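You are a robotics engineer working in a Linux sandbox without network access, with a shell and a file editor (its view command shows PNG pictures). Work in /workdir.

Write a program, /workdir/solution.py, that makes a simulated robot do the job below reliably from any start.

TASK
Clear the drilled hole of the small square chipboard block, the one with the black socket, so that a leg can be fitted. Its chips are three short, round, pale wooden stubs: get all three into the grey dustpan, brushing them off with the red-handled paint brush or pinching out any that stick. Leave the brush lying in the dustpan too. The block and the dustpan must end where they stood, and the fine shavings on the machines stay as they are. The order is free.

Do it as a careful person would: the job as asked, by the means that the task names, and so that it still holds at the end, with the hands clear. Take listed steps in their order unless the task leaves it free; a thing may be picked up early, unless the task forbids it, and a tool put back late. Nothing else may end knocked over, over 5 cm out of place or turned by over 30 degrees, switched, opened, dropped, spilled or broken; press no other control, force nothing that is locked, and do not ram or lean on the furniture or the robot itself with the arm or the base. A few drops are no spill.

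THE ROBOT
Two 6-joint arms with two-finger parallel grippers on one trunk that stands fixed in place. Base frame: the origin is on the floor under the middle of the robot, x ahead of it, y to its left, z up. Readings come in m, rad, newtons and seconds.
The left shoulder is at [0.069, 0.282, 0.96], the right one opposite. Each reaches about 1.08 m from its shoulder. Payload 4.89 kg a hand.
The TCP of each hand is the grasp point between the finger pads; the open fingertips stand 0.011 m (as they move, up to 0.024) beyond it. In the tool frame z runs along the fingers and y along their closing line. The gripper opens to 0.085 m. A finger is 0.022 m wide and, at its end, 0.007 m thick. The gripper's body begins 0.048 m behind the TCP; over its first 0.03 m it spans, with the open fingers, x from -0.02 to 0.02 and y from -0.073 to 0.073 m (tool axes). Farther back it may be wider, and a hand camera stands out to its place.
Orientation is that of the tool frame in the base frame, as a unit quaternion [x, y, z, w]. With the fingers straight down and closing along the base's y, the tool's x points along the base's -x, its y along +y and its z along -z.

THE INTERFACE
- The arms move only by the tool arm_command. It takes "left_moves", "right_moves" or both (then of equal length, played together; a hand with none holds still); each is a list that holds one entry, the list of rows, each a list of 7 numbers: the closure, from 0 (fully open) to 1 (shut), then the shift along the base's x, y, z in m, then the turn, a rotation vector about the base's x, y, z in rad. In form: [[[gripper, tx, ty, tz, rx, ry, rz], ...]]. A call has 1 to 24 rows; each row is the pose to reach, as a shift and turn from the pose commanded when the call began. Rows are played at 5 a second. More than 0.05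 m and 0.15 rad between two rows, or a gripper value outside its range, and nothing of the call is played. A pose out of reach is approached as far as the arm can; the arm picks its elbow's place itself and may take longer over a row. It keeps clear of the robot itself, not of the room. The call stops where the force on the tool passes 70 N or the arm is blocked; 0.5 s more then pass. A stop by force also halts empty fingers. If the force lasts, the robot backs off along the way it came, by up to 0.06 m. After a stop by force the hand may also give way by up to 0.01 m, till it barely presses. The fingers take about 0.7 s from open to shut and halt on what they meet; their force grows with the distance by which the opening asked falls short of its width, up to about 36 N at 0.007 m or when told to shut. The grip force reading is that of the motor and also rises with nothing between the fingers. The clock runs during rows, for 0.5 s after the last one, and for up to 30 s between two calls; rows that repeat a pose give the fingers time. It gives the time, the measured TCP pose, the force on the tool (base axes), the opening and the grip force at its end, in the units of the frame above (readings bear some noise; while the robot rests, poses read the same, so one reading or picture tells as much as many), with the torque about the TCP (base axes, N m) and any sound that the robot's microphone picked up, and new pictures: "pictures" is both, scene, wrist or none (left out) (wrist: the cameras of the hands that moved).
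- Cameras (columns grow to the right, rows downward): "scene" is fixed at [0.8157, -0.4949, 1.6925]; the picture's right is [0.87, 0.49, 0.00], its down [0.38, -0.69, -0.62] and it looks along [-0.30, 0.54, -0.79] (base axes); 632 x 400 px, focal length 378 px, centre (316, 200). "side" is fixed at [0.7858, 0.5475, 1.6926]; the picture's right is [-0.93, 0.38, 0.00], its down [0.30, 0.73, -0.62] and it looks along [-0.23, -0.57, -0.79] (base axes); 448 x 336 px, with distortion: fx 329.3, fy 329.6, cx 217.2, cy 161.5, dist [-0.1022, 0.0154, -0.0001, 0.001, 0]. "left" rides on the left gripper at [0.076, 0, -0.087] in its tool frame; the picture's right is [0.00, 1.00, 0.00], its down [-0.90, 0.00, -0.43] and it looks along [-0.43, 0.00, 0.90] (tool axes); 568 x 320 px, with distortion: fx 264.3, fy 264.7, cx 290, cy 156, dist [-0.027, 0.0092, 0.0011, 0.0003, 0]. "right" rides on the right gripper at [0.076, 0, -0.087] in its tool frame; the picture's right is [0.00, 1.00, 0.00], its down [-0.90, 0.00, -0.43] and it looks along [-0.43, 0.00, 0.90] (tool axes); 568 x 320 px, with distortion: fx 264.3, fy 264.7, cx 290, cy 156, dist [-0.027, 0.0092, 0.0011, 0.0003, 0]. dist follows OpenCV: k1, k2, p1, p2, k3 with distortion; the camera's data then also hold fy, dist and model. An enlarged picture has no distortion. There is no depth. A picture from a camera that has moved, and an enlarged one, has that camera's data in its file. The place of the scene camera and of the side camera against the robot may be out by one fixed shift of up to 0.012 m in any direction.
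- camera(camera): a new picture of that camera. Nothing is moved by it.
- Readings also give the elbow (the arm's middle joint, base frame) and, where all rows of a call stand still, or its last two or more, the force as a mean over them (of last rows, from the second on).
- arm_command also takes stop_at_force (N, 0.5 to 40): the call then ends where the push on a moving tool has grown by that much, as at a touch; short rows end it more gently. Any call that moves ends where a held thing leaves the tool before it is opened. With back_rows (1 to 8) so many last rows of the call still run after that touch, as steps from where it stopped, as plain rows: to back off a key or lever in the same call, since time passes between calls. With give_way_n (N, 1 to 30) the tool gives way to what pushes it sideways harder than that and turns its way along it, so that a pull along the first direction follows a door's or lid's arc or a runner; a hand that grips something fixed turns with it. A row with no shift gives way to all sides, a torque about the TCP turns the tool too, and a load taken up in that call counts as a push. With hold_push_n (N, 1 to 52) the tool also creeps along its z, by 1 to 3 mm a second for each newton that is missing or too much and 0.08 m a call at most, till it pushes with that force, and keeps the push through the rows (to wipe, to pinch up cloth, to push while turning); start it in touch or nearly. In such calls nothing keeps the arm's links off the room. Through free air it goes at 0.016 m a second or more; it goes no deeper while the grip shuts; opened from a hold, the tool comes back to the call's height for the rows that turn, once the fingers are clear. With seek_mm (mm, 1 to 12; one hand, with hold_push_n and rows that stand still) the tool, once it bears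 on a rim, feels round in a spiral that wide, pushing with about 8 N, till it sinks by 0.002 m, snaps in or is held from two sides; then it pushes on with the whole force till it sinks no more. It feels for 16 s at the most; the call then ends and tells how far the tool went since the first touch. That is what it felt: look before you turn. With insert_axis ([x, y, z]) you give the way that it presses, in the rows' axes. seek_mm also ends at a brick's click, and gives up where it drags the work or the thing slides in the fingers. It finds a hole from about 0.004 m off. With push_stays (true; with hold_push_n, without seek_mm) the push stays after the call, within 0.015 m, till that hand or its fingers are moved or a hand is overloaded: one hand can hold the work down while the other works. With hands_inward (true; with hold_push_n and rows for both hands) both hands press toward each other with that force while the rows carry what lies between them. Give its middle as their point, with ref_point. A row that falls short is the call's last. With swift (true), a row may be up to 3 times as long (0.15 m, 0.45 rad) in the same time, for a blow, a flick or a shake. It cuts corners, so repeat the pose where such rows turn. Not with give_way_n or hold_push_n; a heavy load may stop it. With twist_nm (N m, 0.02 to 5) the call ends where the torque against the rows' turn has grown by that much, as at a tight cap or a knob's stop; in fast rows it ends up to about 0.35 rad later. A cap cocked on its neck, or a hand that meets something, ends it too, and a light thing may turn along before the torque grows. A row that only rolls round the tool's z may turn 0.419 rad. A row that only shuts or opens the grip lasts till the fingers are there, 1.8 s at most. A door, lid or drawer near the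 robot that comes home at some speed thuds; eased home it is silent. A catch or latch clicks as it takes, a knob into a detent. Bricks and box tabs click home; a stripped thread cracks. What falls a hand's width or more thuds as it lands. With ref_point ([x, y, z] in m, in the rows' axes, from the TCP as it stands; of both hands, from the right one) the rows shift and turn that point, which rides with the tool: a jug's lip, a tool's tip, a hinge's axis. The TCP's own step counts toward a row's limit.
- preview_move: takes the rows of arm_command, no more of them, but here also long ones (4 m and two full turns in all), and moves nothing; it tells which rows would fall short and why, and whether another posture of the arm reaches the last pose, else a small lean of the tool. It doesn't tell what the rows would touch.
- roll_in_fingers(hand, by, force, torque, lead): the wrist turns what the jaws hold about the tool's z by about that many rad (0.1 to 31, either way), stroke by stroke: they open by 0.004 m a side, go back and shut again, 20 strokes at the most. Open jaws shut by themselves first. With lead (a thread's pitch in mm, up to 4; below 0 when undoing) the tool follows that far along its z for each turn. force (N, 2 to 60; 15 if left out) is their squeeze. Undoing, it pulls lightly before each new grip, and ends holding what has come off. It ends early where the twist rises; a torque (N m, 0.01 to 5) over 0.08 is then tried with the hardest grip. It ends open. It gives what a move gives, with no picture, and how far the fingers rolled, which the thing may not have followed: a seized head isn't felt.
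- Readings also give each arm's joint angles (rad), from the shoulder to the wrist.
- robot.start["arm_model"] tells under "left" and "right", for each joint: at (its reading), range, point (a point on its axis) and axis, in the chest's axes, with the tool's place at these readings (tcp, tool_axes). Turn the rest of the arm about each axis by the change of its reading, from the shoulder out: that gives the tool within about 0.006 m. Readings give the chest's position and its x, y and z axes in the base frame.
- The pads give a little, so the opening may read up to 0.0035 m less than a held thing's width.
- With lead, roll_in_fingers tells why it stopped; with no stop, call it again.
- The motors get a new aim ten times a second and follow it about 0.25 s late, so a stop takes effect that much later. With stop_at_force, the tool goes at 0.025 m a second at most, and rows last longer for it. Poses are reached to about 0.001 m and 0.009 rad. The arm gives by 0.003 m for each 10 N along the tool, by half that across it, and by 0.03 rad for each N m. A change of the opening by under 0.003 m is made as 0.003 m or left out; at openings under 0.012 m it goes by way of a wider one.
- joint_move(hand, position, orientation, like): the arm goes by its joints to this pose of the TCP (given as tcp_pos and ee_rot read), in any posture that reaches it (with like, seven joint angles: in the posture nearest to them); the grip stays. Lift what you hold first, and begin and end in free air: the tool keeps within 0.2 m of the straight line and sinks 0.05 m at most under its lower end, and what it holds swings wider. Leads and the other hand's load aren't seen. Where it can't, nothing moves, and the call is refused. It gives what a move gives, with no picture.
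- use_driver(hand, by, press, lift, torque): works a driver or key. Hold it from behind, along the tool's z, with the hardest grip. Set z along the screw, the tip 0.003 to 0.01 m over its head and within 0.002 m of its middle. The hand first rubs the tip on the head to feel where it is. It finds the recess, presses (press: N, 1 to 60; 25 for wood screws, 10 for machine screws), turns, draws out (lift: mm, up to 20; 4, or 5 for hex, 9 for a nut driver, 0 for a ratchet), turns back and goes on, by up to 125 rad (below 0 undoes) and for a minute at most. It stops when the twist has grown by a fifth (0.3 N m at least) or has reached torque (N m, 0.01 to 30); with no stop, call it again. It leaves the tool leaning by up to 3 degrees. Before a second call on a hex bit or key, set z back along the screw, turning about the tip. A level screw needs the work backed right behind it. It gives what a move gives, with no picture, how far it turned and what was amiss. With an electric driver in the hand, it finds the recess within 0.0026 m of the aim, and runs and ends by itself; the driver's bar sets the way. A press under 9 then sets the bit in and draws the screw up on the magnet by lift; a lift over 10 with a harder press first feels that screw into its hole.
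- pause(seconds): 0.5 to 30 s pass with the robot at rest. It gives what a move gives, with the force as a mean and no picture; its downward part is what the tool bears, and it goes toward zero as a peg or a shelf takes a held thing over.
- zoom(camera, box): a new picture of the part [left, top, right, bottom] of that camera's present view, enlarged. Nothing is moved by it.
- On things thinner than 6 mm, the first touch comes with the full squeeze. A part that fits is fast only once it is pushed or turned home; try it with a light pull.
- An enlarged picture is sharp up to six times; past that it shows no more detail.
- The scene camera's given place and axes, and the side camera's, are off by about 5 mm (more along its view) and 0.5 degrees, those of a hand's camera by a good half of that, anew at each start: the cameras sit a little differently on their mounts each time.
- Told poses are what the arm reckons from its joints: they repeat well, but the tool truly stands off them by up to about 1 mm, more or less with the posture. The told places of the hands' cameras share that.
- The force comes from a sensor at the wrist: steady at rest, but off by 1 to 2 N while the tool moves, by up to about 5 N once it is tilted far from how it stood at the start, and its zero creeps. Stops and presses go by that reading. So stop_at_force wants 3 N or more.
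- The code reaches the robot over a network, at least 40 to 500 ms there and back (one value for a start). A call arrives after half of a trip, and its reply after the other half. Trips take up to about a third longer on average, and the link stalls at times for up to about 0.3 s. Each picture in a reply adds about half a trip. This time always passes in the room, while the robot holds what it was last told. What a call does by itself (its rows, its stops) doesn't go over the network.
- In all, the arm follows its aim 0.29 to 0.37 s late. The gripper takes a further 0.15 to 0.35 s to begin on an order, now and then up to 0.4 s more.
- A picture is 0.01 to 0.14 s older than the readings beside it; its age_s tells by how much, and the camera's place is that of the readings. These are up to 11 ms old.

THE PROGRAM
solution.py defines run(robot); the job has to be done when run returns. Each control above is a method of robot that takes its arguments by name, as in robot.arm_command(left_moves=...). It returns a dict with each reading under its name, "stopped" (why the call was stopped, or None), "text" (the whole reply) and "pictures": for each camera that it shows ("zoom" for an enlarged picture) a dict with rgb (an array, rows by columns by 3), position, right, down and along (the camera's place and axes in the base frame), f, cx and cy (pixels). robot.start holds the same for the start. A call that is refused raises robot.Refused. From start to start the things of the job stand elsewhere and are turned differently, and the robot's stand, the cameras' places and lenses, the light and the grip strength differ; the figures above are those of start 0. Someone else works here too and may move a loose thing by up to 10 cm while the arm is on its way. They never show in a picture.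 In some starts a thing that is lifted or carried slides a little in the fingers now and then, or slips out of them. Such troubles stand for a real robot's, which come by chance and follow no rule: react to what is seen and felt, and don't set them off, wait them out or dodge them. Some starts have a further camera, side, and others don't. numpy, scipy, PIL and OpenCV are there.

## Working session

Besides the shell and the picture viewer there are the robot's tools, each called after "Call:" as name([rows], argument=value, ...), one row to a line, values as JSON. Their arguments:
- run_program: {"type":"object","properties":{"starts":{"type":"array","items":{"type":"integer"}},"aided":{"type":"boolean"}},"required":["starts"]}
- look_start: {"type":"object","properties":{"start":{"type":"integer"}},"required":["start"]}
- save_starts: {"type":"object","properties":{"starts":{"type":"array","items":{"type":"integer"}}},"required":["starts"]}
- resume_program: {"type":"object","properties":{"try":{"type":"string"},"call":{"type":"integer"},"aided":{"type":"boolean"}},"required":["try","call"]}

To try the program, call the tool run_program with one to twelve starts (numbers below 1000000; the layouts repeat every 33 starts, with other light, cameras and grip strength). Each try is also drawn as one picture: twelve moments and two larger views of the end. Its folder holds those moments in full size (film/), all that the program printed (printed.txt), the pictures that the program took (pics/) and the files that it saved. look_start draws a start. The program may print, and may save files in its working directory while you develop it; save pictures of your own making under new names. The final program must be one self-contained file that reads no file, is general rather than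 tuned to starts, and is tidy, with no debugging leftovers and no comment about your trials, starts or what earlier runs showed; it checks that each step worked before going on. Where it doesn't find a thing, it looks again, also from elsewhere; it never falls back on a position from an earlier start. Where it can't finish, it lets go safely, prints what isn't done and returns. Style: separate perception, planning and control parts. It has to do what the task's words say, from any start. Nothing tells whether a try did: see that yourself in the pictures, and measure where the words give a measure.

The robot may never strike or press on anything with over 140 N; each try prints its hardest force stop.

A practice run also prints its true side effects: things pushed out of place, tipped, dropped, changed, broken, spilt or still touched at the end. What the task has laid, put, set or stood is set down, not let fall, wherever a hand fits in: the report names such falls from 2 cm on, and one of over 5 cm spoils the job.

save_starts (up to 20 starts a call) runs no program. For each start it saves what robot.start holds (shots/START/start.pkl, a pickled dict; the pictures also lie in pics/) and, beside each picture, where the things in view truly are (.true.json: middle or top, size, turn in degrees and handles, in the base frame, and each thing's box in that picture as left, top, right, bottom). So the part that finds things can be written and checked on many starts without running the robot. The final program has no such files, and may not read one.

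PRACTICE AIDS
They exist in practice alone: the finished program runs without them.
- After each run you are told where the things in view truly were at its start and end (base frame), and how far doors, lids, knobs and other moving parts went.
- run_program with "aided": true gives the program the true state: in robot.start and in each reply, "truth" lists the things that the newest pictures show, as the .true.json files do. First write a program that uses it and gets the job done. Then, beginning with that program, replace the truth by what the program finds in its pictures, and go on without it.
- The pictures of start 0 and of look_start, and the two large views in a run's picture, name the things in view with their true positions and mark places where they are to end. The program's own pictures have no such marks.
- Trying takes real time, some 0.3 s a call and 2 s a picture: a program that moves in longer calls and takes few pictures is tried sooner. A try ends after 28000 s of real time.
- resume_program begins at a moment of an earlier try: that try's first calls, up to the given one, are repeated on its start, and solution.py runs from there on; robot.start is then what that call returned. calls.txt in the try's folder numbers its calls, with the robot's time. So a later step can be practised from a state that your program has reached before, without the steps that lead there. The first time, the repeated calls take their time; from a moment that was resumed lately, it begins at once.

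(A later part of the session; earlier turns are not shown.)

View /workdir/pics/m0.png

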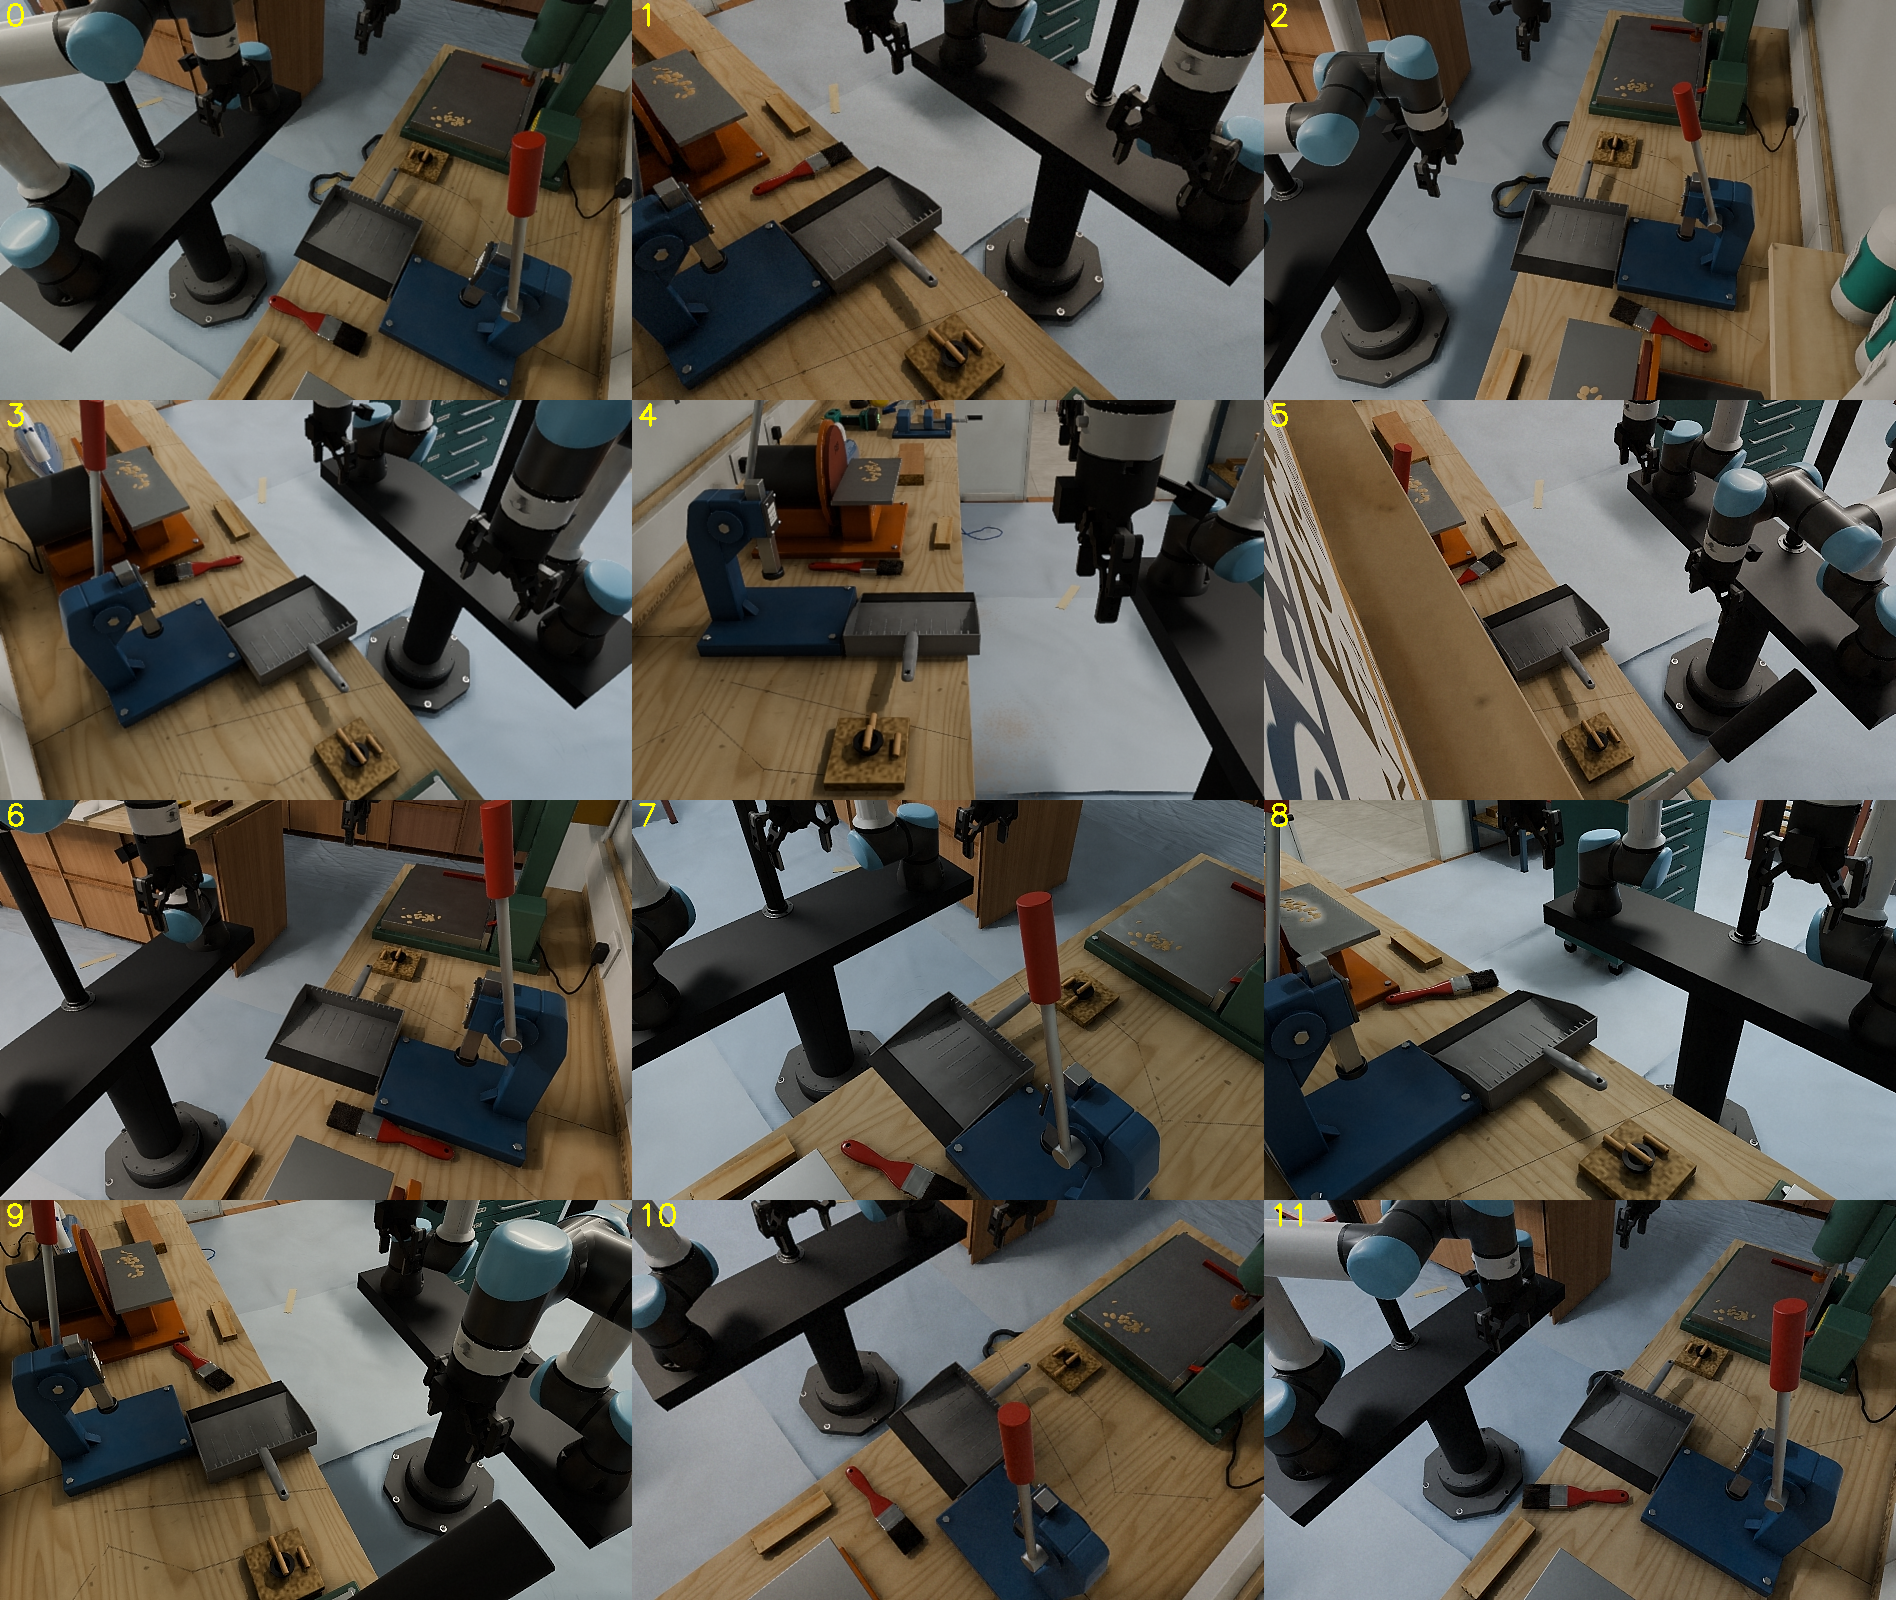

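```bash
cd /workdir; cat > summ2.py <<'E'
import json,pickle,glob,sys,numpy as np
for s in range(int(sys.argv[1]),int(sys.argv[2])):
    d=pickle.load(open(f'shots/{s}/start.pkl','rb'))
    th={}
    for f in glob.glob(f'shots/{s}/pics/*.true.json'):
        for t in json.load(open(f))['things']:
            if 'top' in t: continue
            th.setdefault(t['name'],{})[str(t['centre'])]=t
    def g(n):
        return [(t['centre'][:2],t.get('yaw')) for t in th.get(n,{}).values()]
    b=g('leg block'); p=g('dustpan'); br=g('oil brush'); 
    dw=[(np.round(np.array(a)-b[0][0],3).tolist(),y) for a,y in g('wooden dowel')] if b else None
    print(s,len(d['pictures']),'blk',b,'pan',p,'br',br,'strip',[a for a,_ in g('pine filler strip')],'ram',[a for a,_ in g('arbor press ram')], 'ok' if dw and sorted(dw)==sorted([([-0.04,0],-90),([0,-0.04],-90),([0,0],-90)]) else dw, set(th)-{'leg block','dustpan','oil brush','wooden dowel','leg socket','pine filler strip','arbor press ram','arbor press lever'})
E
python3 summ2.py 0 40
```

```text
0 4 blk [([0.72, 0.314], -90.0)] pan [([0.67, 0.042], -90.0)] br [([0.677, -0.247], 3.0)] strip [] ram [] ok set()
1 4 blk [([0.77, 0.335], -90.0)] pan [([0.72, 0.063], -90.0)] br [([0.731, -0.198], 175.0)] strip [[0.665, -0.385]] ram [[0.98, 0.0]] ok set()
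2 4 blk [([0.82, 0.247], -90.0)] pan [([0.77, -0.025], -90.0)] br [([1.006, -0.272], 165.0)] strip [[0.715, -0.473]] ram [] ok set()
3 4 blk [([0.72, 0.394], -90.0)] pan [([0.67, 0.122], -90.0)] br [([0.766, -0.207], -16.0)] strip [[0.615, -0.326]] ram [] ok set()
4 4 blk [([0.77, 0.226], -90.0)] pan [([0.72, -0.046], -90.0)] br [([0.869, -0.316], 176.0)] strip [] ram [] ok set()
5 4 blk [([0.82, 0.32], -90.0)] pan [([0.77, 0.048], -90.0)] br [([0.865, -0.269], -164.0)] strip [] ram [] ok set()
6 4 blk [([0.72, 0.389], -90.0)] pan [([0.67, 0.117], -90.0)] br [([0.838, -0.126], -179.0)] strip [] ram [] ok {'hinge borer switch', 'hinge borer lever'}
7 4 blk [([0.77, 0.304], -90.0)] pan [([0.72, 0.032], -90.0)] br [([0.829, -0.226], 22.0)] strip [] ram [] ok set()
8 4 blk [([0.77, 0.288], -90.0)] pan [([0.72, 0.016], -90.0)] br [([0.708, -0.259], 156.0)] strip [[0.665, -0.432]] ram [] ok set()
9 4 blk [([0.82, 0.366], -90.0)] pan [] br [([0.82, -0.208], 111.0)] strip [] ram [] ok set()
10 4 blk [([0.82, 0.3], -90.0)] pan [([0.77, 0.028], -90.0)] br [([0.804, -0.266], 2.0)] strip [] ram [] ok set()
11 4 blk [([0.77, 0.357], -90.0)] pan [([0.72, 0.085], -90.0)] br [([0.712, -0.182], -146.0)] strip [[0.665, -0.363]] ram [] ok set()
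12 4 blk [([0.77, 0.267], -90.0)] pan [([0.72, -0.005], -90.0)] br [([0.813, -0.315], -155.0)] strip [[0.665, -0.453]] ram [[0.98, -0.1]] ok set()
13 4 blk [([0.82, 0.316], -90.0)] pan [] br [([0.963, -0.261], 172.0)] strip [] ram [] ok set()
14 4 blk [] pan [([0.77, 0.027], -90.0)] br [([0.898, -0.252], 33.0)] strip [[0.715, -0.421]] ram [] None set()
15 4 blk [([0.82, 0.381], -90.0)] pan [] br [([0.84, -0.17], 24.0)] strip [] ram [] ok set()
16 4 blk [([0.82, 0.28], -90.0)] pan [] br [([0.804, -0.233], -3.0)] strip [] ram [] ok set()
17 4 blk [([0.77, 0.35], -90.0)] pan [([0.72, 0.078], -90.0)] br [([0.885, -0.263], 2.0)] strip [[0.665, -0.37]] ram [[0.98, -0.05]] ok set()
18 4 blk [([0.72, 0.234], -90.0)] pan [([0.67, -0.038], -90.0)] br [([0.809, -0.299], 18.0)] strip [] ram [] ok set()
19 4 blk [([0.77, 0.382], -90.0)] pan [] br [([0.842, -0.175], 157.0)] strip [] ram [] ok set()
20 4 blk [([0.72, 0.308], -90.0)] pan [([0.67, 0.036], -90.0)] br [([0.857, -0.201], 2.0)] strip [] ram [] ok set()
21 4 blk [] pan [([0.77, 0.065], -90.0)] br [([0.902, -0.2], -17.0)] strip [[0.715, -0.383]] ram [] None set()
22 4 blk [([0.77, 0.354], -90.0)] pan [([0.72, 0.082], -90.0)] br [([0.849, -0.21], -19.0)] strip [[0.665, -0.366]] ram [] ok set()
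23 4 blk [([0.72, 0.331], -90.0)] pan [([0.67, 0.059], -90.0)] br [([0.792, -0.22], -165.0)] strip [[0.615, -0.389]] ram [] ok set()
24 4 blk [([0.72, 0.316], -90.0)] pan [([0.67, 0.044], -90.0)] br [([0.68, -0.219], -17.0)] strip [[0.615, -0.404]] ram [[0.93, -0.1]] ok set()
25 4 blk [] pan [([0.725, 0.1], -95.0)] br [([0.871, -0.176], -4.0)] strip [[0.665, -0.328]] ram [] None set()
26 4 blk [([0.82, 0.327], -90.0)] pan [] br [([0.783, -0.203], 159.0)] strip [] ram [] ok set()
27 4 blk [([0.72, 0.238], -90.0)] pan [([0.67, -0.034], -90.0)] br [([0.748, -0.329], -175.0)] strip [] ram [] ok set()
28 4 blk [([0.72, 0.347], -90.0)] pan [([0.67, 0.075], -90.0)] br [([0.654, -0.17], -4.0)] strip [] ram [] ok set()
29 4 blk [([0.82, 0.322], -90.0)] pan [([0.77, 0.05], -90.0)] br [([0.913, -0.207], 175.0)] strip [] ram [] ok set()
30 4 blk [([0.82, 0.313], -90.0)] pan [([0.77, 0.041], -90.0)] br [([0.851, -0.221], 11.0)] strip [[0.715, -0.407]] ram [] ok set()
31 4 blk [([0.77, 0.396], -90.0)] pan [] br [([0.935, -0.21], -171.0)] strip [] ram [] ok set()
32 4 blk [([0.77, 0.36], -90.0)] pan [([0.72, 0.088], -90.0)] br [([0.712, -0.133], -5.0)] strip [] ram [] ok {'hinge borer switch'}
33 4 blk [([0.72, 0.314], -90.0)] pan [([0.67, 0.042], -90.0)] br [([0.677, -0.247], 3.0)] strip [[0.615, -0.406]] ram [] ok set()
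34 4 blk [([0.77, 0.335], -90.0)] pan [([0.72, 0.063], -90.0)] br [([0.731, -0.198], 175.0)] strip [] ram [] ok set()
35 4 blk [([0.82, 0.247], -90.0)] pan [([0.77, -0.025], -90.0)] br [([1.006, -0.272], 165.0)] strip [[0.715, -0.473]] ram [] ok set()
36 4 blk [([0.72, 0.394], -90.0)] pan [([0.67, 0.122], -90.0)] br [([0.766, -0.207], -16.0)] strip [[0.615, -0.326]] ram [] ok set()
37 4 blk [([0.77, 0.226], -90.0)] pan [([0.72, -0.046], -90.0)] br [([0.869, -0.316], 176.0)] strip [[0.665, -0.494]] ram [] ok set()
38 4 blk [] pan [] br [([0.865, -0.269], -164.0)] strip [] ram [] None set()
39 4 blk [([0.72, 0.389], -90.0)] pan [([0.67, 0.117], -90.0)] br [([0.838, -0.126], -179.0)] strip [[0.615, -0.331]] ram [] ok {'hinge borer switch', 'hinge borer lever'}
```

View /workdir/pics/m1.png

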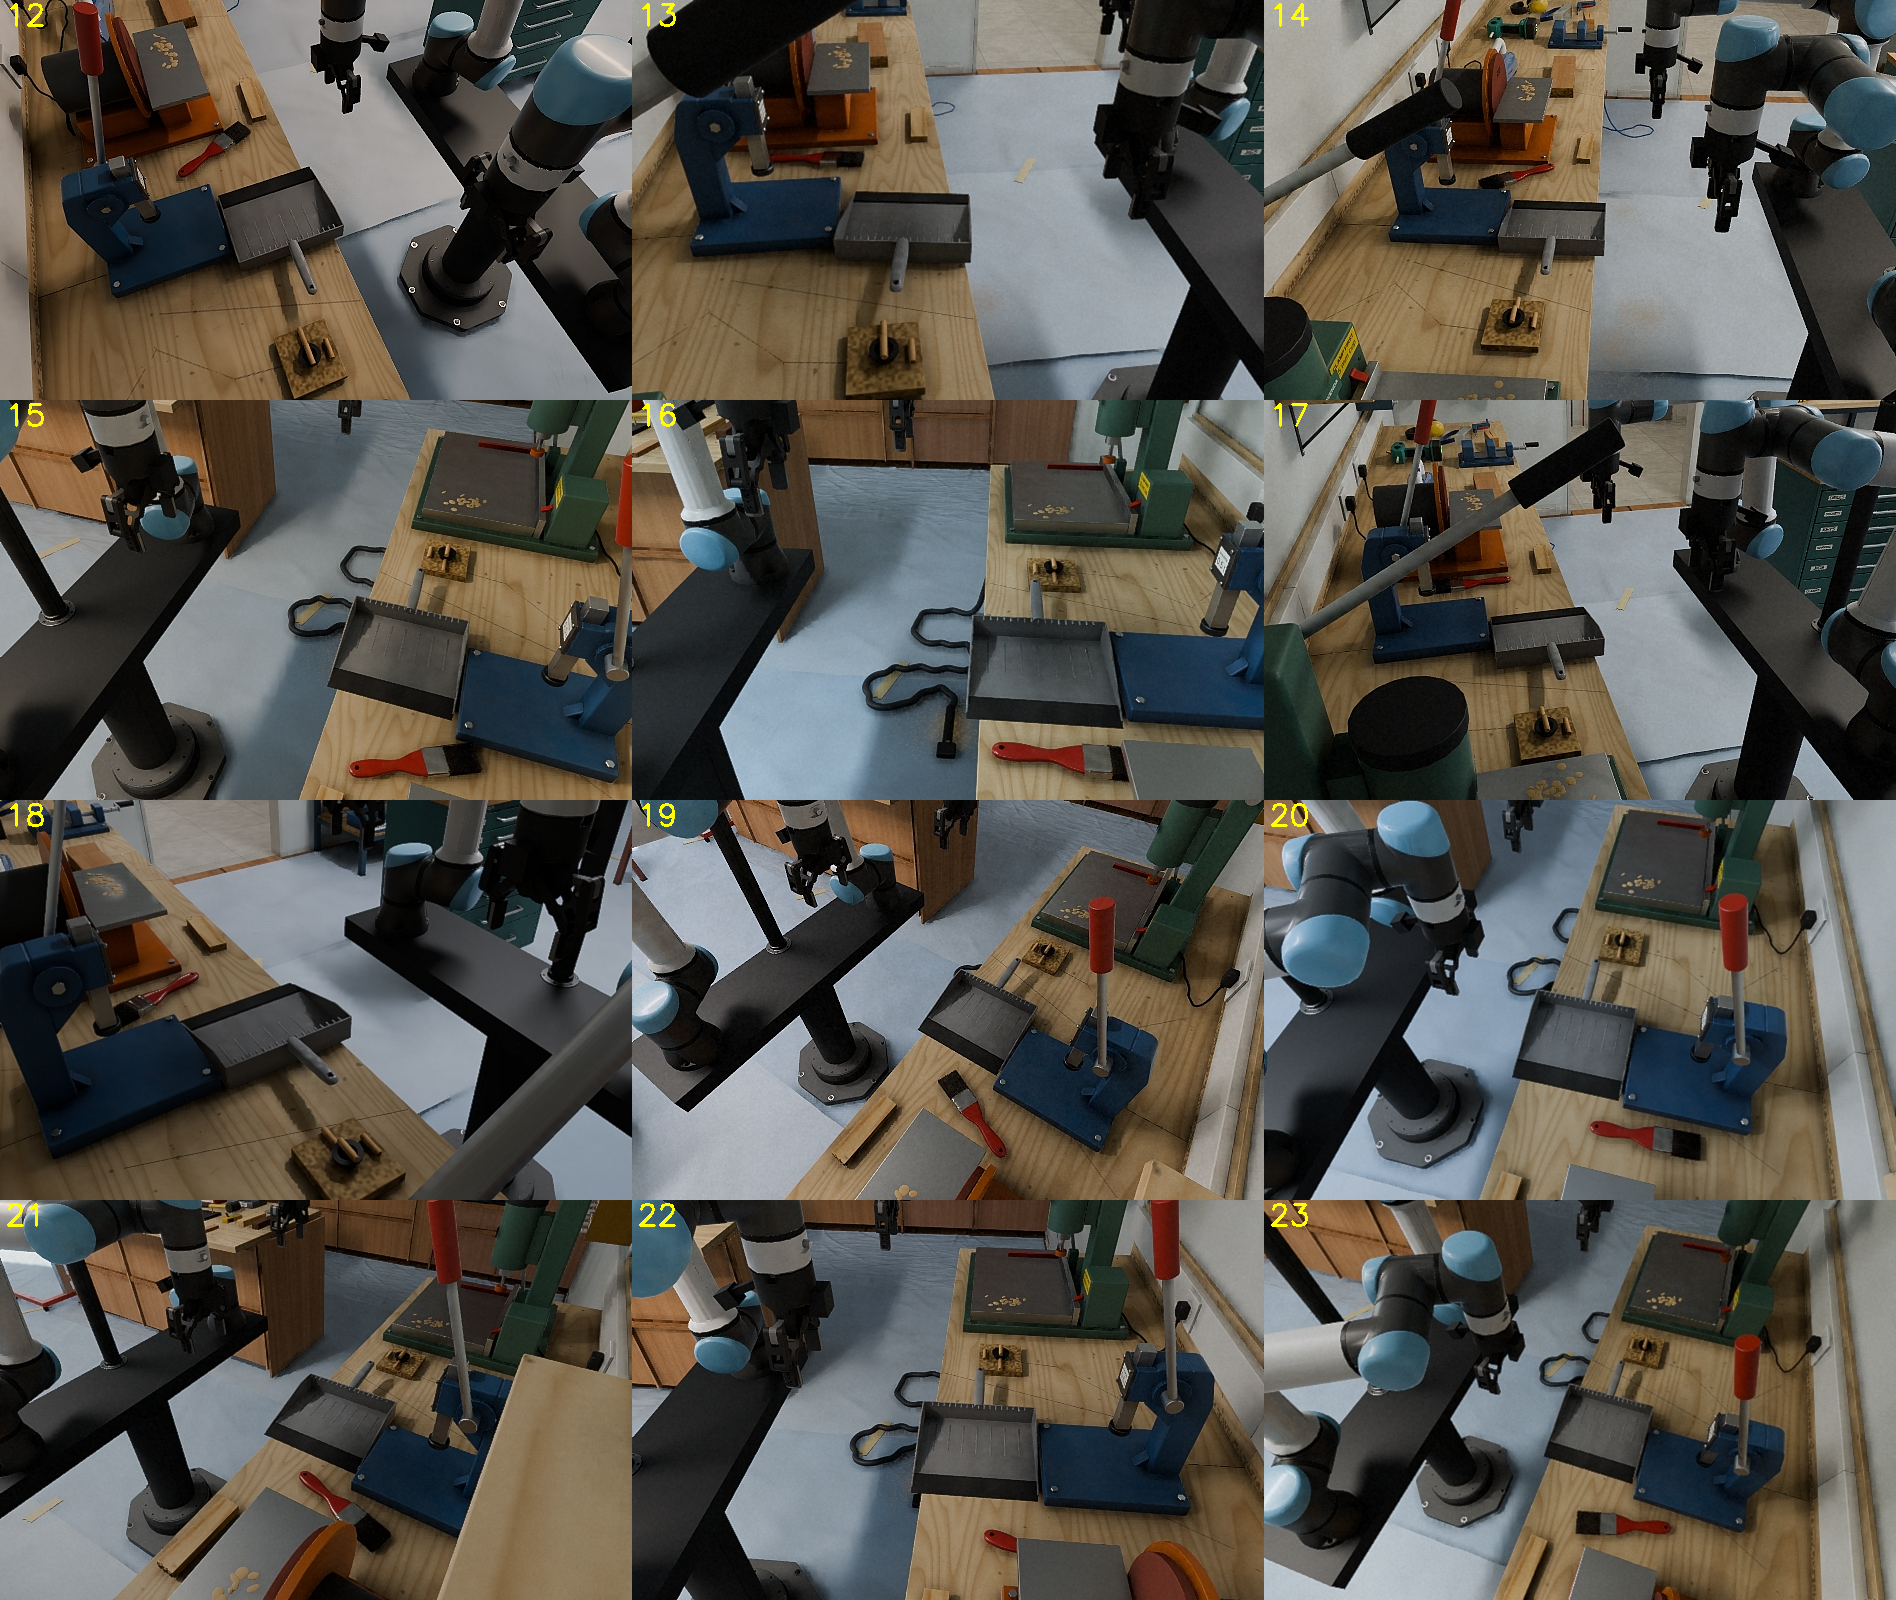

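```bash
mkdir -p /workdir/dev; cd /workdir; cat > dev/base.py <<'E'
import numpy as np, pickle, cv2
from scipy.spatial.transform import Rotation as Rot

DOWN = Rot.from_quat([0,1,0,0])
def ori(yaw=0., pitch=0., roll=0.):
    """yaw about z; pitch>0: fingers lean toward own +x(ahead)"""
    return Rot.from_euler('z',yaw)*Rot.from_euler('y',-pitch)*Rot.from_euler('x',roll)*DOWN
class Arm:
    def __init__(s, ctx, side):
        s.c=ctx; s.side=side; s.grip=0.
        w=ctx.last[side+'_width']; s.grip=0. if w>0.08 else 1.
        s.p=np.array(ctx.last[side+'_tcp_pos']); s.r=Rot.from_quat(ctx.last[side+'_ee_rot'])
    @property
    def pos(s): return np.array(s.c.last[s.side+'_tcp_pos'])
    @property
    def rot(s): return Rot.from_quat(s.c.last[s.side+'_ee_rot'])
    @property
    def width(s): return s.c.last[s.side+'_width']
    @property
    def force(s): return np.array(s.c.last[s.side+'_ft_force'])
    def rows(s,p,r,step,rstep):
        dp=np.array(p)-s.p; dr=(r*s.r.inv()).as_rotvec()
        n=int(max(1,np.ceil(np.linalg.norm(dp)/step),np.ceil(np.linalg.norm(dr)/rstep)))
        return n,dp,dr
    def go(s,p=None,r=None,grip=None,step=0.04,rstep=0.13,hold=0,**kw):
        p=s.p if p is None else np.array(p,float); r=s.r if r is None else r
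        if grip is not None: s.grip=grip
        while True:
            n,dp,dr=s.rows(p,r,step,rstep)
            m=min(n,24-hold)
            rows=[[s.grip,*(dp*(i+1)/n),*(dr*(i+1)/n)] for i in range(m)]
            if m==n: rows+= [rows[-1]]*hold
            rows=[[float(x) for x in q] for q in rows]
            rep=s.c.robot.arm_command(**{s.side+'_moves':[rows]},**kw)
            s.c.last=rep
            s.p=s.p+dp*m/n; s.r=Rot.from_rotvec(dr*m/n)*s.r
            if rep['stopped']:
                print('STOP',s.side,rep['stopped'],s.pos,s.force); s.p=s.pos; s.r=s.rot; return rep
            if m==n:
                e=np.linalg.norm(s.pos-s.p)
                if e>0.003: print('short',s.side,np.round(s.p,4),s.pos)
                return rep
class Ctx:
    def __init__(s,robot):
        s.robot=robot; s.last=robot.start; s.L=Arm(s,'left'); s.R=Arm(s,'right'); s.n=0
    def pic(s,cam):
        r=s.robot.camera(camera=cam); s.truth=r.get('truth'); return r['pictures'][cam]
    def zoom(s,cam,box):
        r=s.robot.zoom(camera=cam,box=box); s.truth=r.get('truth'); return r['pictures']['zoom']
E
cat dev/base.py > solution.py; cat >> solution.py <<'E'
def run(robot):
    c=Ctx(robot); L,R=c.L,c.R
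    print(robot.start['truth'])
    xb,yb=0.72,0.314
    L.go([xb-0.03,yb,1.10],ori(0)); c.pic('left')
    L.go([xb-0.01,yb,1.00],ori(0)); c.pic('left'); c.zoom('left',[200,80,380,260])
    r=robot.camera(camera='left'); print(r['text'])
    L.go([xb-0.02,yb,1.0],ori(0,0.8)); c.zoom('left',[190,60,390,220])
    L.go([xb-0.05,yb-0.1,1.15],ori(0))
    L.go([xb-0.05,yb-0.28,1.15],ori(0)); c.pic('left')
    L.go([xb-0.1,yb-0.28,1.05],ori(0,0.9)); c.pic('left')
    L.go([xb-0.1,yb,1.15],ori(0,0.6)); c.pic('left')
    R.go([0.65,-0.25,1.1],ori(0)); c.pic('right')
    R.go([0.6,-0.25,1.15],ori(0,0.6)); c.pic('right')
    print(c.last['text'])
E
```

```text
(no output)
```

Call:
run_program(starts=[0], aided=true)

```text
start 0: the program ran to its end; ended at 30 s after 19 calls; force stops 0; side effects: none; picture: runs/003_start0/film.png
truly, at the start (base frame, m): wooden dowel middle [0.72, 0.314, 0.939], turned -90.0 degrees; dustpan top [0.67, 0.004, 0.905], turned -90.0 degrees; wooden dowel middle [0.72, 0.274, 0.923], turned -90.0 degrees; wooden dowel middle [0.68, 0.314, 0.923], turned -90.0 degrees; oil brush middle [0.677, -0.247, 0.908], turned 3.0 degrees; leg socket middle [0.72, 0.314, 0.925], slid to 0.0 (shut 0.0, open 0.012); leg block middle [0.72, 0.314, 0.909], turned -90.0 degrees; dustpan middle [0.67, 0.042, 0.932], turned -90.0 degrees
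truly, at the end (base frame, m): wooden dowel middle [0.72, 0.314, 0.939], turned -90.0 degrees; dustpan top [0.67, 0.004, 0.905], turned -90.0 degrees; wooden dowel middle [0.72, 0.274, 0.923], turned -90.0 degrees; wooden dowel middle [0.68, 0.314, 0.923], turned -90.0 degrees; oil brush middle [0.677, -0.247, 0.908], turned 3.0 degrees; leg socket middle [0.72, 0.314, 0.925], slid to 0.0 (shut 0.0, open 0.012); leg block middle [0.72, 0.314, 0.909], turned -90.0 degrees; pine filler strip middle [0.615, -0.406, 0.909], turned -93.0 degrees; dustpan middle [0.67, 0.042, 0.932], turned -90.0 degrees; arbor press lever middle [0.911, -0.155, 1.315], turned to -0.0 degrees (shut 0.0, open 70.0); arbor press ram middle [0.93, -0.1, 1.102], slid to -0.0 (shut 0.0, open 0.068); hinge borer switch middle [0.932, 0.45, 0.994], turned to -0.0 degrees (shut 0.0, open 50.0); sanding disc middle [0.88, -0.52, 1.06], turned to 0.0 degrees (shut 0.0, open 360.0); disc sander switch middle [0.777, -0.58, 0.964], turned to -0.0 degrees (shut 0.0, open 50.0); hinge borer head middle [0.903, 0.64, 1.212], slid to -0.0 (shut 0.0, open 0.075); hinge borer lever middle [0.842, 0.563, 1.445], turned to -0.0 degrees (shut 0.0, open 45.0)
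truly, parts that move: leg socket slides from 0 (shut) to 12 (open) mm: 0 at the start, 0 to 0 on the way, 0 at the end; hinge borer switch turns from 0 (shut) to 50 (open) degrees: -0 at the start, -0 to -0 on the way, -0 at the end; cup bit turns from 0 (shut) to 360 (open) degrees: 0 at the start, 0 to 0 on the way, 0 at the end; hinge borer head slides from 0 (shut) to 75 (open) mm: -0 at the start, -0 to -0 on the way, -0 at the end; arbor press ram slides from 0 (shut) to 68 (open) mm: -0 at the start, -0 to -0 on the way, -0 at the end; arbor press lever turns from 0 (shut) to 70 (open) degrees: -0 at the start, -0 to -0 on the way, -0 at the end; hinge borer lever turns from 0 (shut) to 45 (open) degrees: -0 at the start, -0 to -0 on the way, -0 at the end; sanding disc turns from 0 (shut) to 360 (open) degrees: 0 at the start, 0 to 0 on the way, 0 at the end
[{'name': 'wooden dowel', 'centre': [0.72, 0.314, 0.939], 'size': [0.04, 0.01, 0.01], 'yaw': -90.0, 'tilt': 0, 'foot_top_z': [0.934, 0.944]}, {'name': 'dustpan', 'top': [0.67, 0.004, 0.905], 'size': [0.143, 0.202], 'yaw': -90.0}, {'name': 'wooden dowel', 'centre': [0.72, 0.274, 0.923], 'size': [0.04, 0.01, 0.01], 'yaw': -90.0, 'tilt': 0, 'foot_top_z': [0.918, 0.928]}, {'name': 'wooden dowel', 'centre': [0.68, 0.314, 0.923], 'size': [0.04, 0.01, 0.01], 'yaw': -90.0, 'tilt': 0, 'foot_top_z': [0.918, 0.928]}, {'name': 'oil brush', 'centre': [0.677, -0.247, 0.908], 'size': [0.22, 0.051, 0.017], 'yaw': 3.0, 'tilt': 0, 'foot_top_z': [0.9, 0.917], 'handles': [[0.613, -0.25, 0.908]]}, {'name': 'leg socket', 'centre': [0.72, 0.314, 0.925], 'moves': 'slides', 'axis': [0.0, 0.0, -1.0], 'now': 0.0, 'shut_open': [0.0, 0.012]}, {'name': 'leg block', 'centre': [0.72, 0.314, 0.909], 'size': [0.12, 0.11, 0.018], 'yaw': -90.0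, 'tilt': 0, 'foot_top_z': [0.9, 0.918]}, {'name': 'dustpan', 'centre': [0.67, 0.042, 0.932], 'size': [0.343, 0.245, 0.064], 'yaw': -90.0, 'tilt': 0, 'foot_top_z': [0.9, 0.964], 'handles': [[0.67, 0.16, 0.949]]}]
taken
short left [0.62  0.034 1.05 ] [0.6259 0.0346 1.062 ]
short left [0.62  0.314 1.15 ] [0.6252 0.3146 1.1619]
time: 29.0
left_tcp_pos: [0.6257, 0.314, 1.1616]
left_ee_rot: [-0.002, 0.97, 0.001, 0.244]
left_ft_force: [0.1, 0.5, -0.8]
left_moment: [-0.07, -0.08, -0.01]
left_width: 0.0852
left_gripper_force: 0.1
left_joint angles: [-0.061, -0.077, 0.0, 1.792, 2.208, 1.545, -0.051]
left_elbow: [0.028, 0.4111, 1.3842]
right_tcp_pos: [0.5996, -0.2503, 1.1503]
right_ee_rot: [0.001, 0.955, 0.0, 0.296]
right_ft_force: [1.4, 0.9, -0.9]
right_moment: [-0.09, 0.08, -0.03]
right_width: 0.0852
right_gripper_force: 0.2
right_joint angles: [0.087, -0.115, 0.0, 1.913, 2.398, 1.62, 0.073]
right_elbow: [0.0109, -0.4172, 1.3821]
right joints allow a turn about the tool's z of: [2.967, -3.142]
chest position: [0.0, 0.0, 0.9599]
chest axes: [[1.0, -0.0001, 0.0], [0.0001, 1.0, 0.0], [0.0, 0.0, 1.0]]
```

```bash
cd /workdir; ls runs/003_start0 runs/003_start0/pics; cat runs/003_start0/calls.txt | cut -c1-250; cat > dev/mont.py <<'E'
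import sys,cv2,numpy as np
out=sys.argv[1]; cols=int(sys.argv[2]); W=int(sys.argv[3]); fs=sys.argv[4:]
ims=[]
for f in fs:
    im=cv2.imread(f); h=int(round(im.shape[0]*W/im.shape[1])); im=cv2.resize(im,(W,h),interpolation=cv2.INTER_AREA if W<im.shape[1] else cv2.INTER_CUBIC)
    cv2.putText(im,'/'.join(x for x in f.split('/')[1:] if x not in('pics','film'))[:-4],(3,14),0,0.45,(0,255,255),1); ims.append(im)
rows=[]
for i in range(0,len(ims),cols):
    r=ims[i:i+cols]; H=max(x.shape[0] for x in r)
    r=[np.pad(x,((0,H-x.shape[0]),(0,0),(0,0))) for x in r]
    r+= [np.zeros((H,W,3),np.uint8)]*(cols-len(r))
    rows.append(np.hstack(r))
cv2.imwrite(out,np.vstack(rows))
E
python3 dev/mont.py pics/a.png 3 568 $(ls runs/003_start0/pics/*.png | grep -v 000_)
```

```text
runs/003_start0:
calls.txt
film
film.png
pics
printed.txt
solution.py

runs/003_start0/pics:
000_left.json
000_left.png
000_right.json
000_right.png
000_scene.json
000_scene.png
000_side.json
000_side.png
002_left.json
002_left.png
004_left.json
004_left.png
005_zoom.json
005_zoom.png
007_left.json
007_left.png
009_zoom.json
009_zoom.png
013_left.json
013_left.png
016_left.json
016_left.png
018_left.json
018_left.png
021_right.json
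021_right.png
023_right.json
023_right.png
1 2.1 s arm_command
2 2.5 s camera
3 4.5 s arm_command
4 4.9 s camera
5 5.6 s zoom
6 6.2 s camera
7 8.9 s arm_command
8 9.4 s zoom
9 12.3 s arm_command
10 15.2 s arm_command
11 15.7 s camera
12 19.3 s arm_command
13 19.7 s camera
14 22.6 s arm_command
15 23.1 s camera
16 26.2 s arm_command
17 26.7 s camera
18 29.0 s arm_command
19 29.4 s camera
```

View /workdir/pics/a.png

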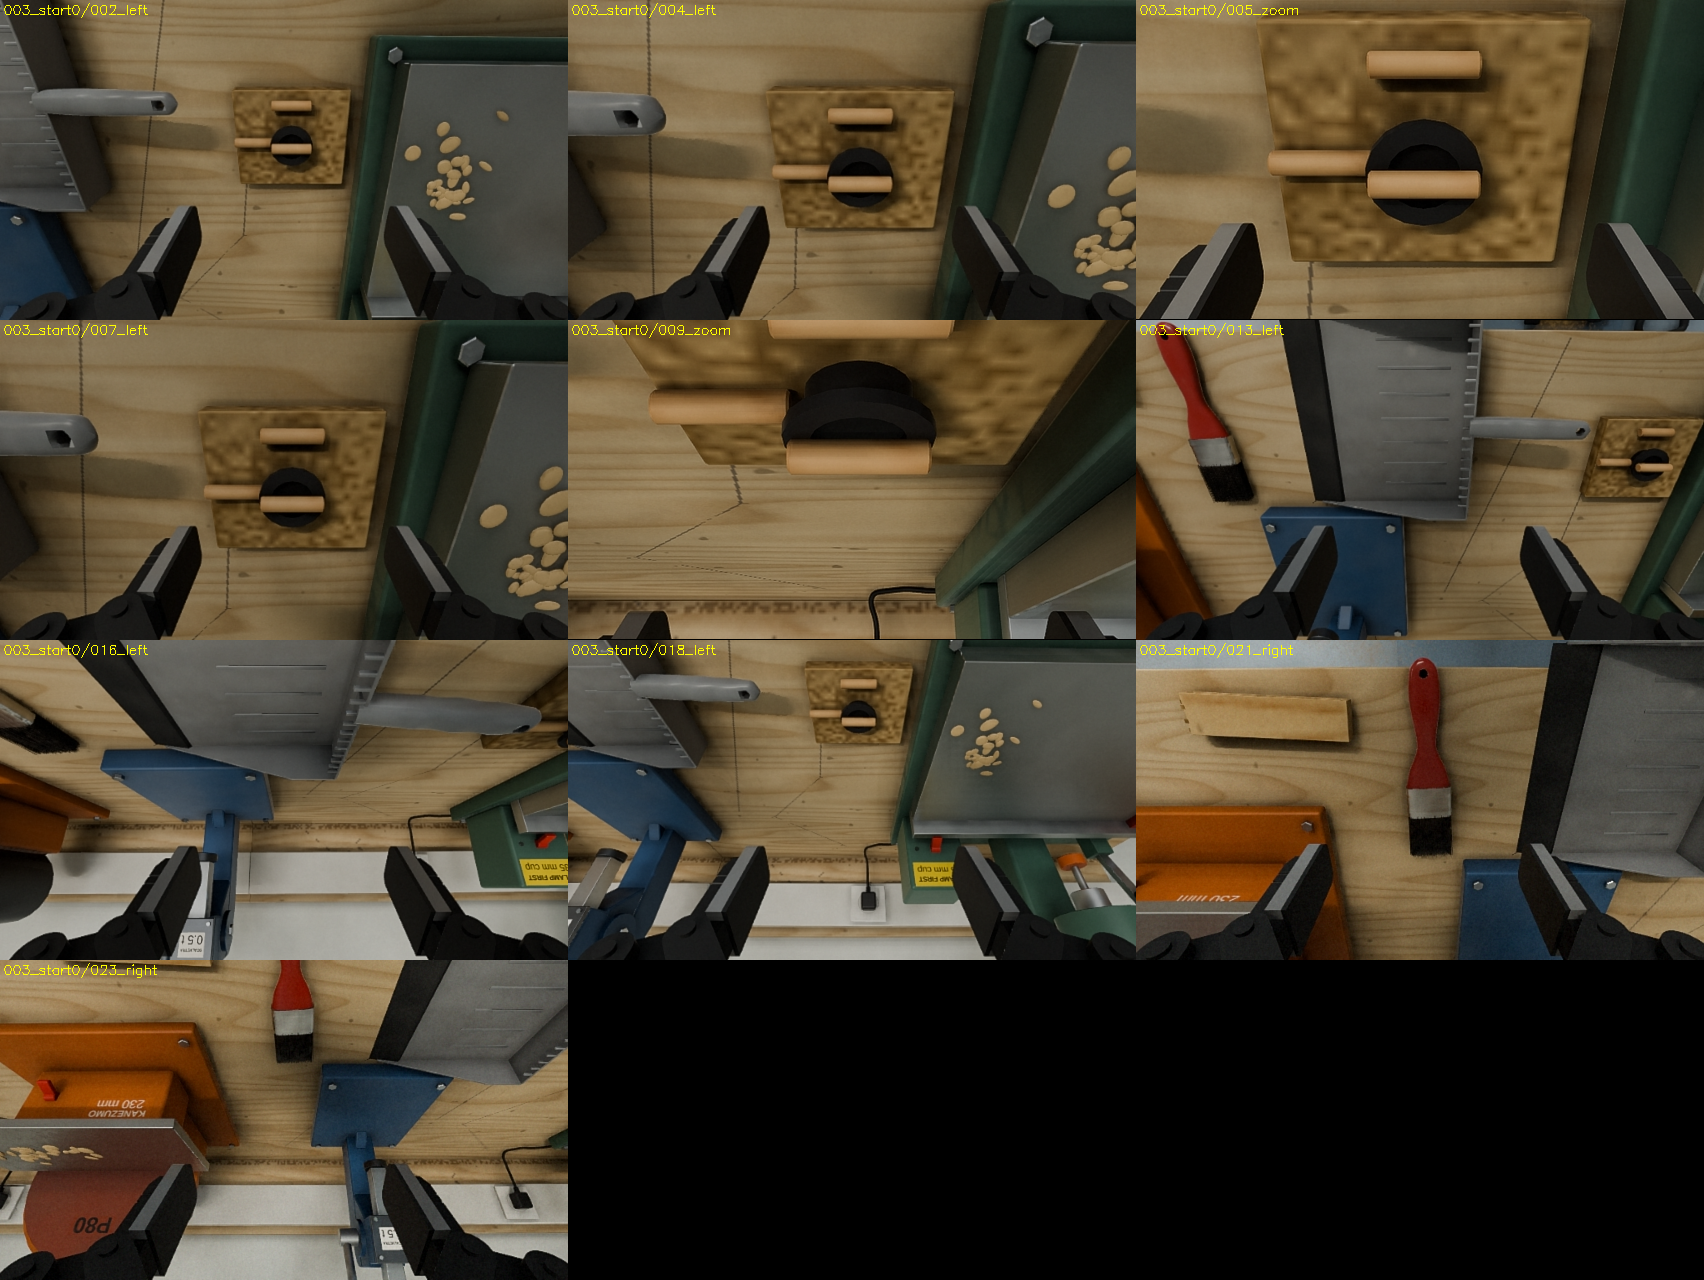

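```bash
cd /workdir; python3 -c "
import cv2,json
print(cv2.imread('runs/003_start0/pics/005_zoom.png').shape, open('runs/003_start0/pics/005_zoom.json').read())"
python3 - <<'E'
s=open('/workdir/dev/base.py').read()
s=s.replace("""                if e>0.003: print('short',s.side,np.round(s.p,4),s.pos)
""","""                if e>0.003 and np.linalg.norm(s.force)<6:
                    print('short',s.side,np.round(s.p,4),s.pos,rep['text'][:200]); s.p=s.pos; s.r=s.rot
""")
s+='''
def show(c,names,tag=''):
    for t in c.truth or []:
        if 'centre' in t and any(n in t['name'] for n in names): print('  ',tag,t['name'],t['centre'],t.get('yaw'),t.get('tilt'),t.get('foot_top_z'))
def proj(p,X):
    d=np.array(X)-p['position']; z=d@p['along']
    return np.array([p['cx']+p['f']*(d@p['right'])/z,p['cy']+p['f']*(d@p['down'])/z])
def zoom_at(c,cam,X,half=60):
    p=c.robot.start['pictures'][cam]; u,v=proj(p,X); H,W=p['rgb'].shape[:2]
    u=min(max(u,half*1.4),W-half*1.4); v=min(max(v,half),H-half)
    return c.zoom(cam,[int(u-half*1.4),int(v-half),int(u+half*1.4),int(v+half)])
def opening(w): return float(np.clip(1-w/0.085,0,1))
'''
open('/workdir/dev/base.py','w').write(s)
E
cat dev/base.py > solution.py; cat >> solution.py <<'E'
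def run(robot):
    c=Ctx(robot); L,R=c.L,c.R
    xb,yb=0.72,0.314
    # brush
    g=np.array([0.63,-0.2495,0.912]); a=np.radians(3)
    R.go(g+[0,0,0.1],ori(a),grip=opening(0.05)); print('w',R.width)
    R.go(g+[0,0,0.02]);  rep=R.go(g-[0,0,0.01],stop_at_force=4); print('touch',R.pos,R.force)
    R.go(R.pos+[0,0,0.005]); R.go(grip=1); print('grip',R.width,R.force,R.pos)
    R.go(R.pos+[0,0,0.1],hold=3); print('lift',R.width,R.force,c.last['right_moment']); c.pic('right'); show(c,['brush'])
    R.go([0.55,-0.25,1.10],ori(a,-0.9),hold=3); c.pic('right'); show(c,['brush']); print(R.force)
    rep=R.go([0.55,-0.25,1.0],stop_at_force=3); print('touch',R.pos,R.force); c.pic('right'); show(c,['brush'])
    zoom_at(c,'side',[0.65,-0.25,0.93],30)
    for i in range(4):
        R.go(R.p+[0,0,-0.003],hold=3); print(R.pos,R.force); 
    zoom_at(c,'side',[0.65,-0.25,0.93],30);show(c,['brush'])
    R.go(R.pos+[0,0,0.1])
    # pan
    g=np.array([0.67,0.135,0.945])
    L.go(g+[0,0,0.1],ori(np.pi/2),grip=opening(0.06)); c.pic('left'); L.go(g); L.go(grip=1); print('grip',L.width,L.force)
    L.go(g+[-0.01,0,0.04],hold=4); print(L.force,c.last['left_moment']); c.pic('scene'); show(c,['dustpan'])
    robot.pause(seconds=5);  zoom_at(c,'side',[0.67,0.05,0.95],60); show(c,['dustpan']);c.pic('left'); show(c,['dustpan'])
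    L.go(g+[-0.0,0,0.0]); L.go(grip=opening(0.06)); L.go(g+[0,0,0.1]);c.pic('scene'); show(c,['dustpan'])
    # roll a dowel
    L.go([xb-0.022,yb-0.04,1.0],ori(np.pi/2),grip=1)
    L.go([xb-0.016,yb-0.05,0.945]); 
    rep=L.go([xb-0.016,yb-0.05,0.92],stop_at_force=3); print('touch',L.pos)
    L.go(L.pos+[0,0,0.003]); L.go(L.p+[0.008,0,0],step=0.002); 
    for i in range(3):
        c.pic('scene'); show(c,['dowel'],i)
E
```

```text
(319, 568, 3) {"position": [0.6333, 0.3143, 1.0876], "right": [-0.0027, 1.0, 0.0011], "down": [0.9017, 0.0021, 0.4325], "along": [0.4325, 0.0021, -0.9017], "f": 466.5, "cx": 284.0, "cy": 134.8, "age_s": 0.044}
```

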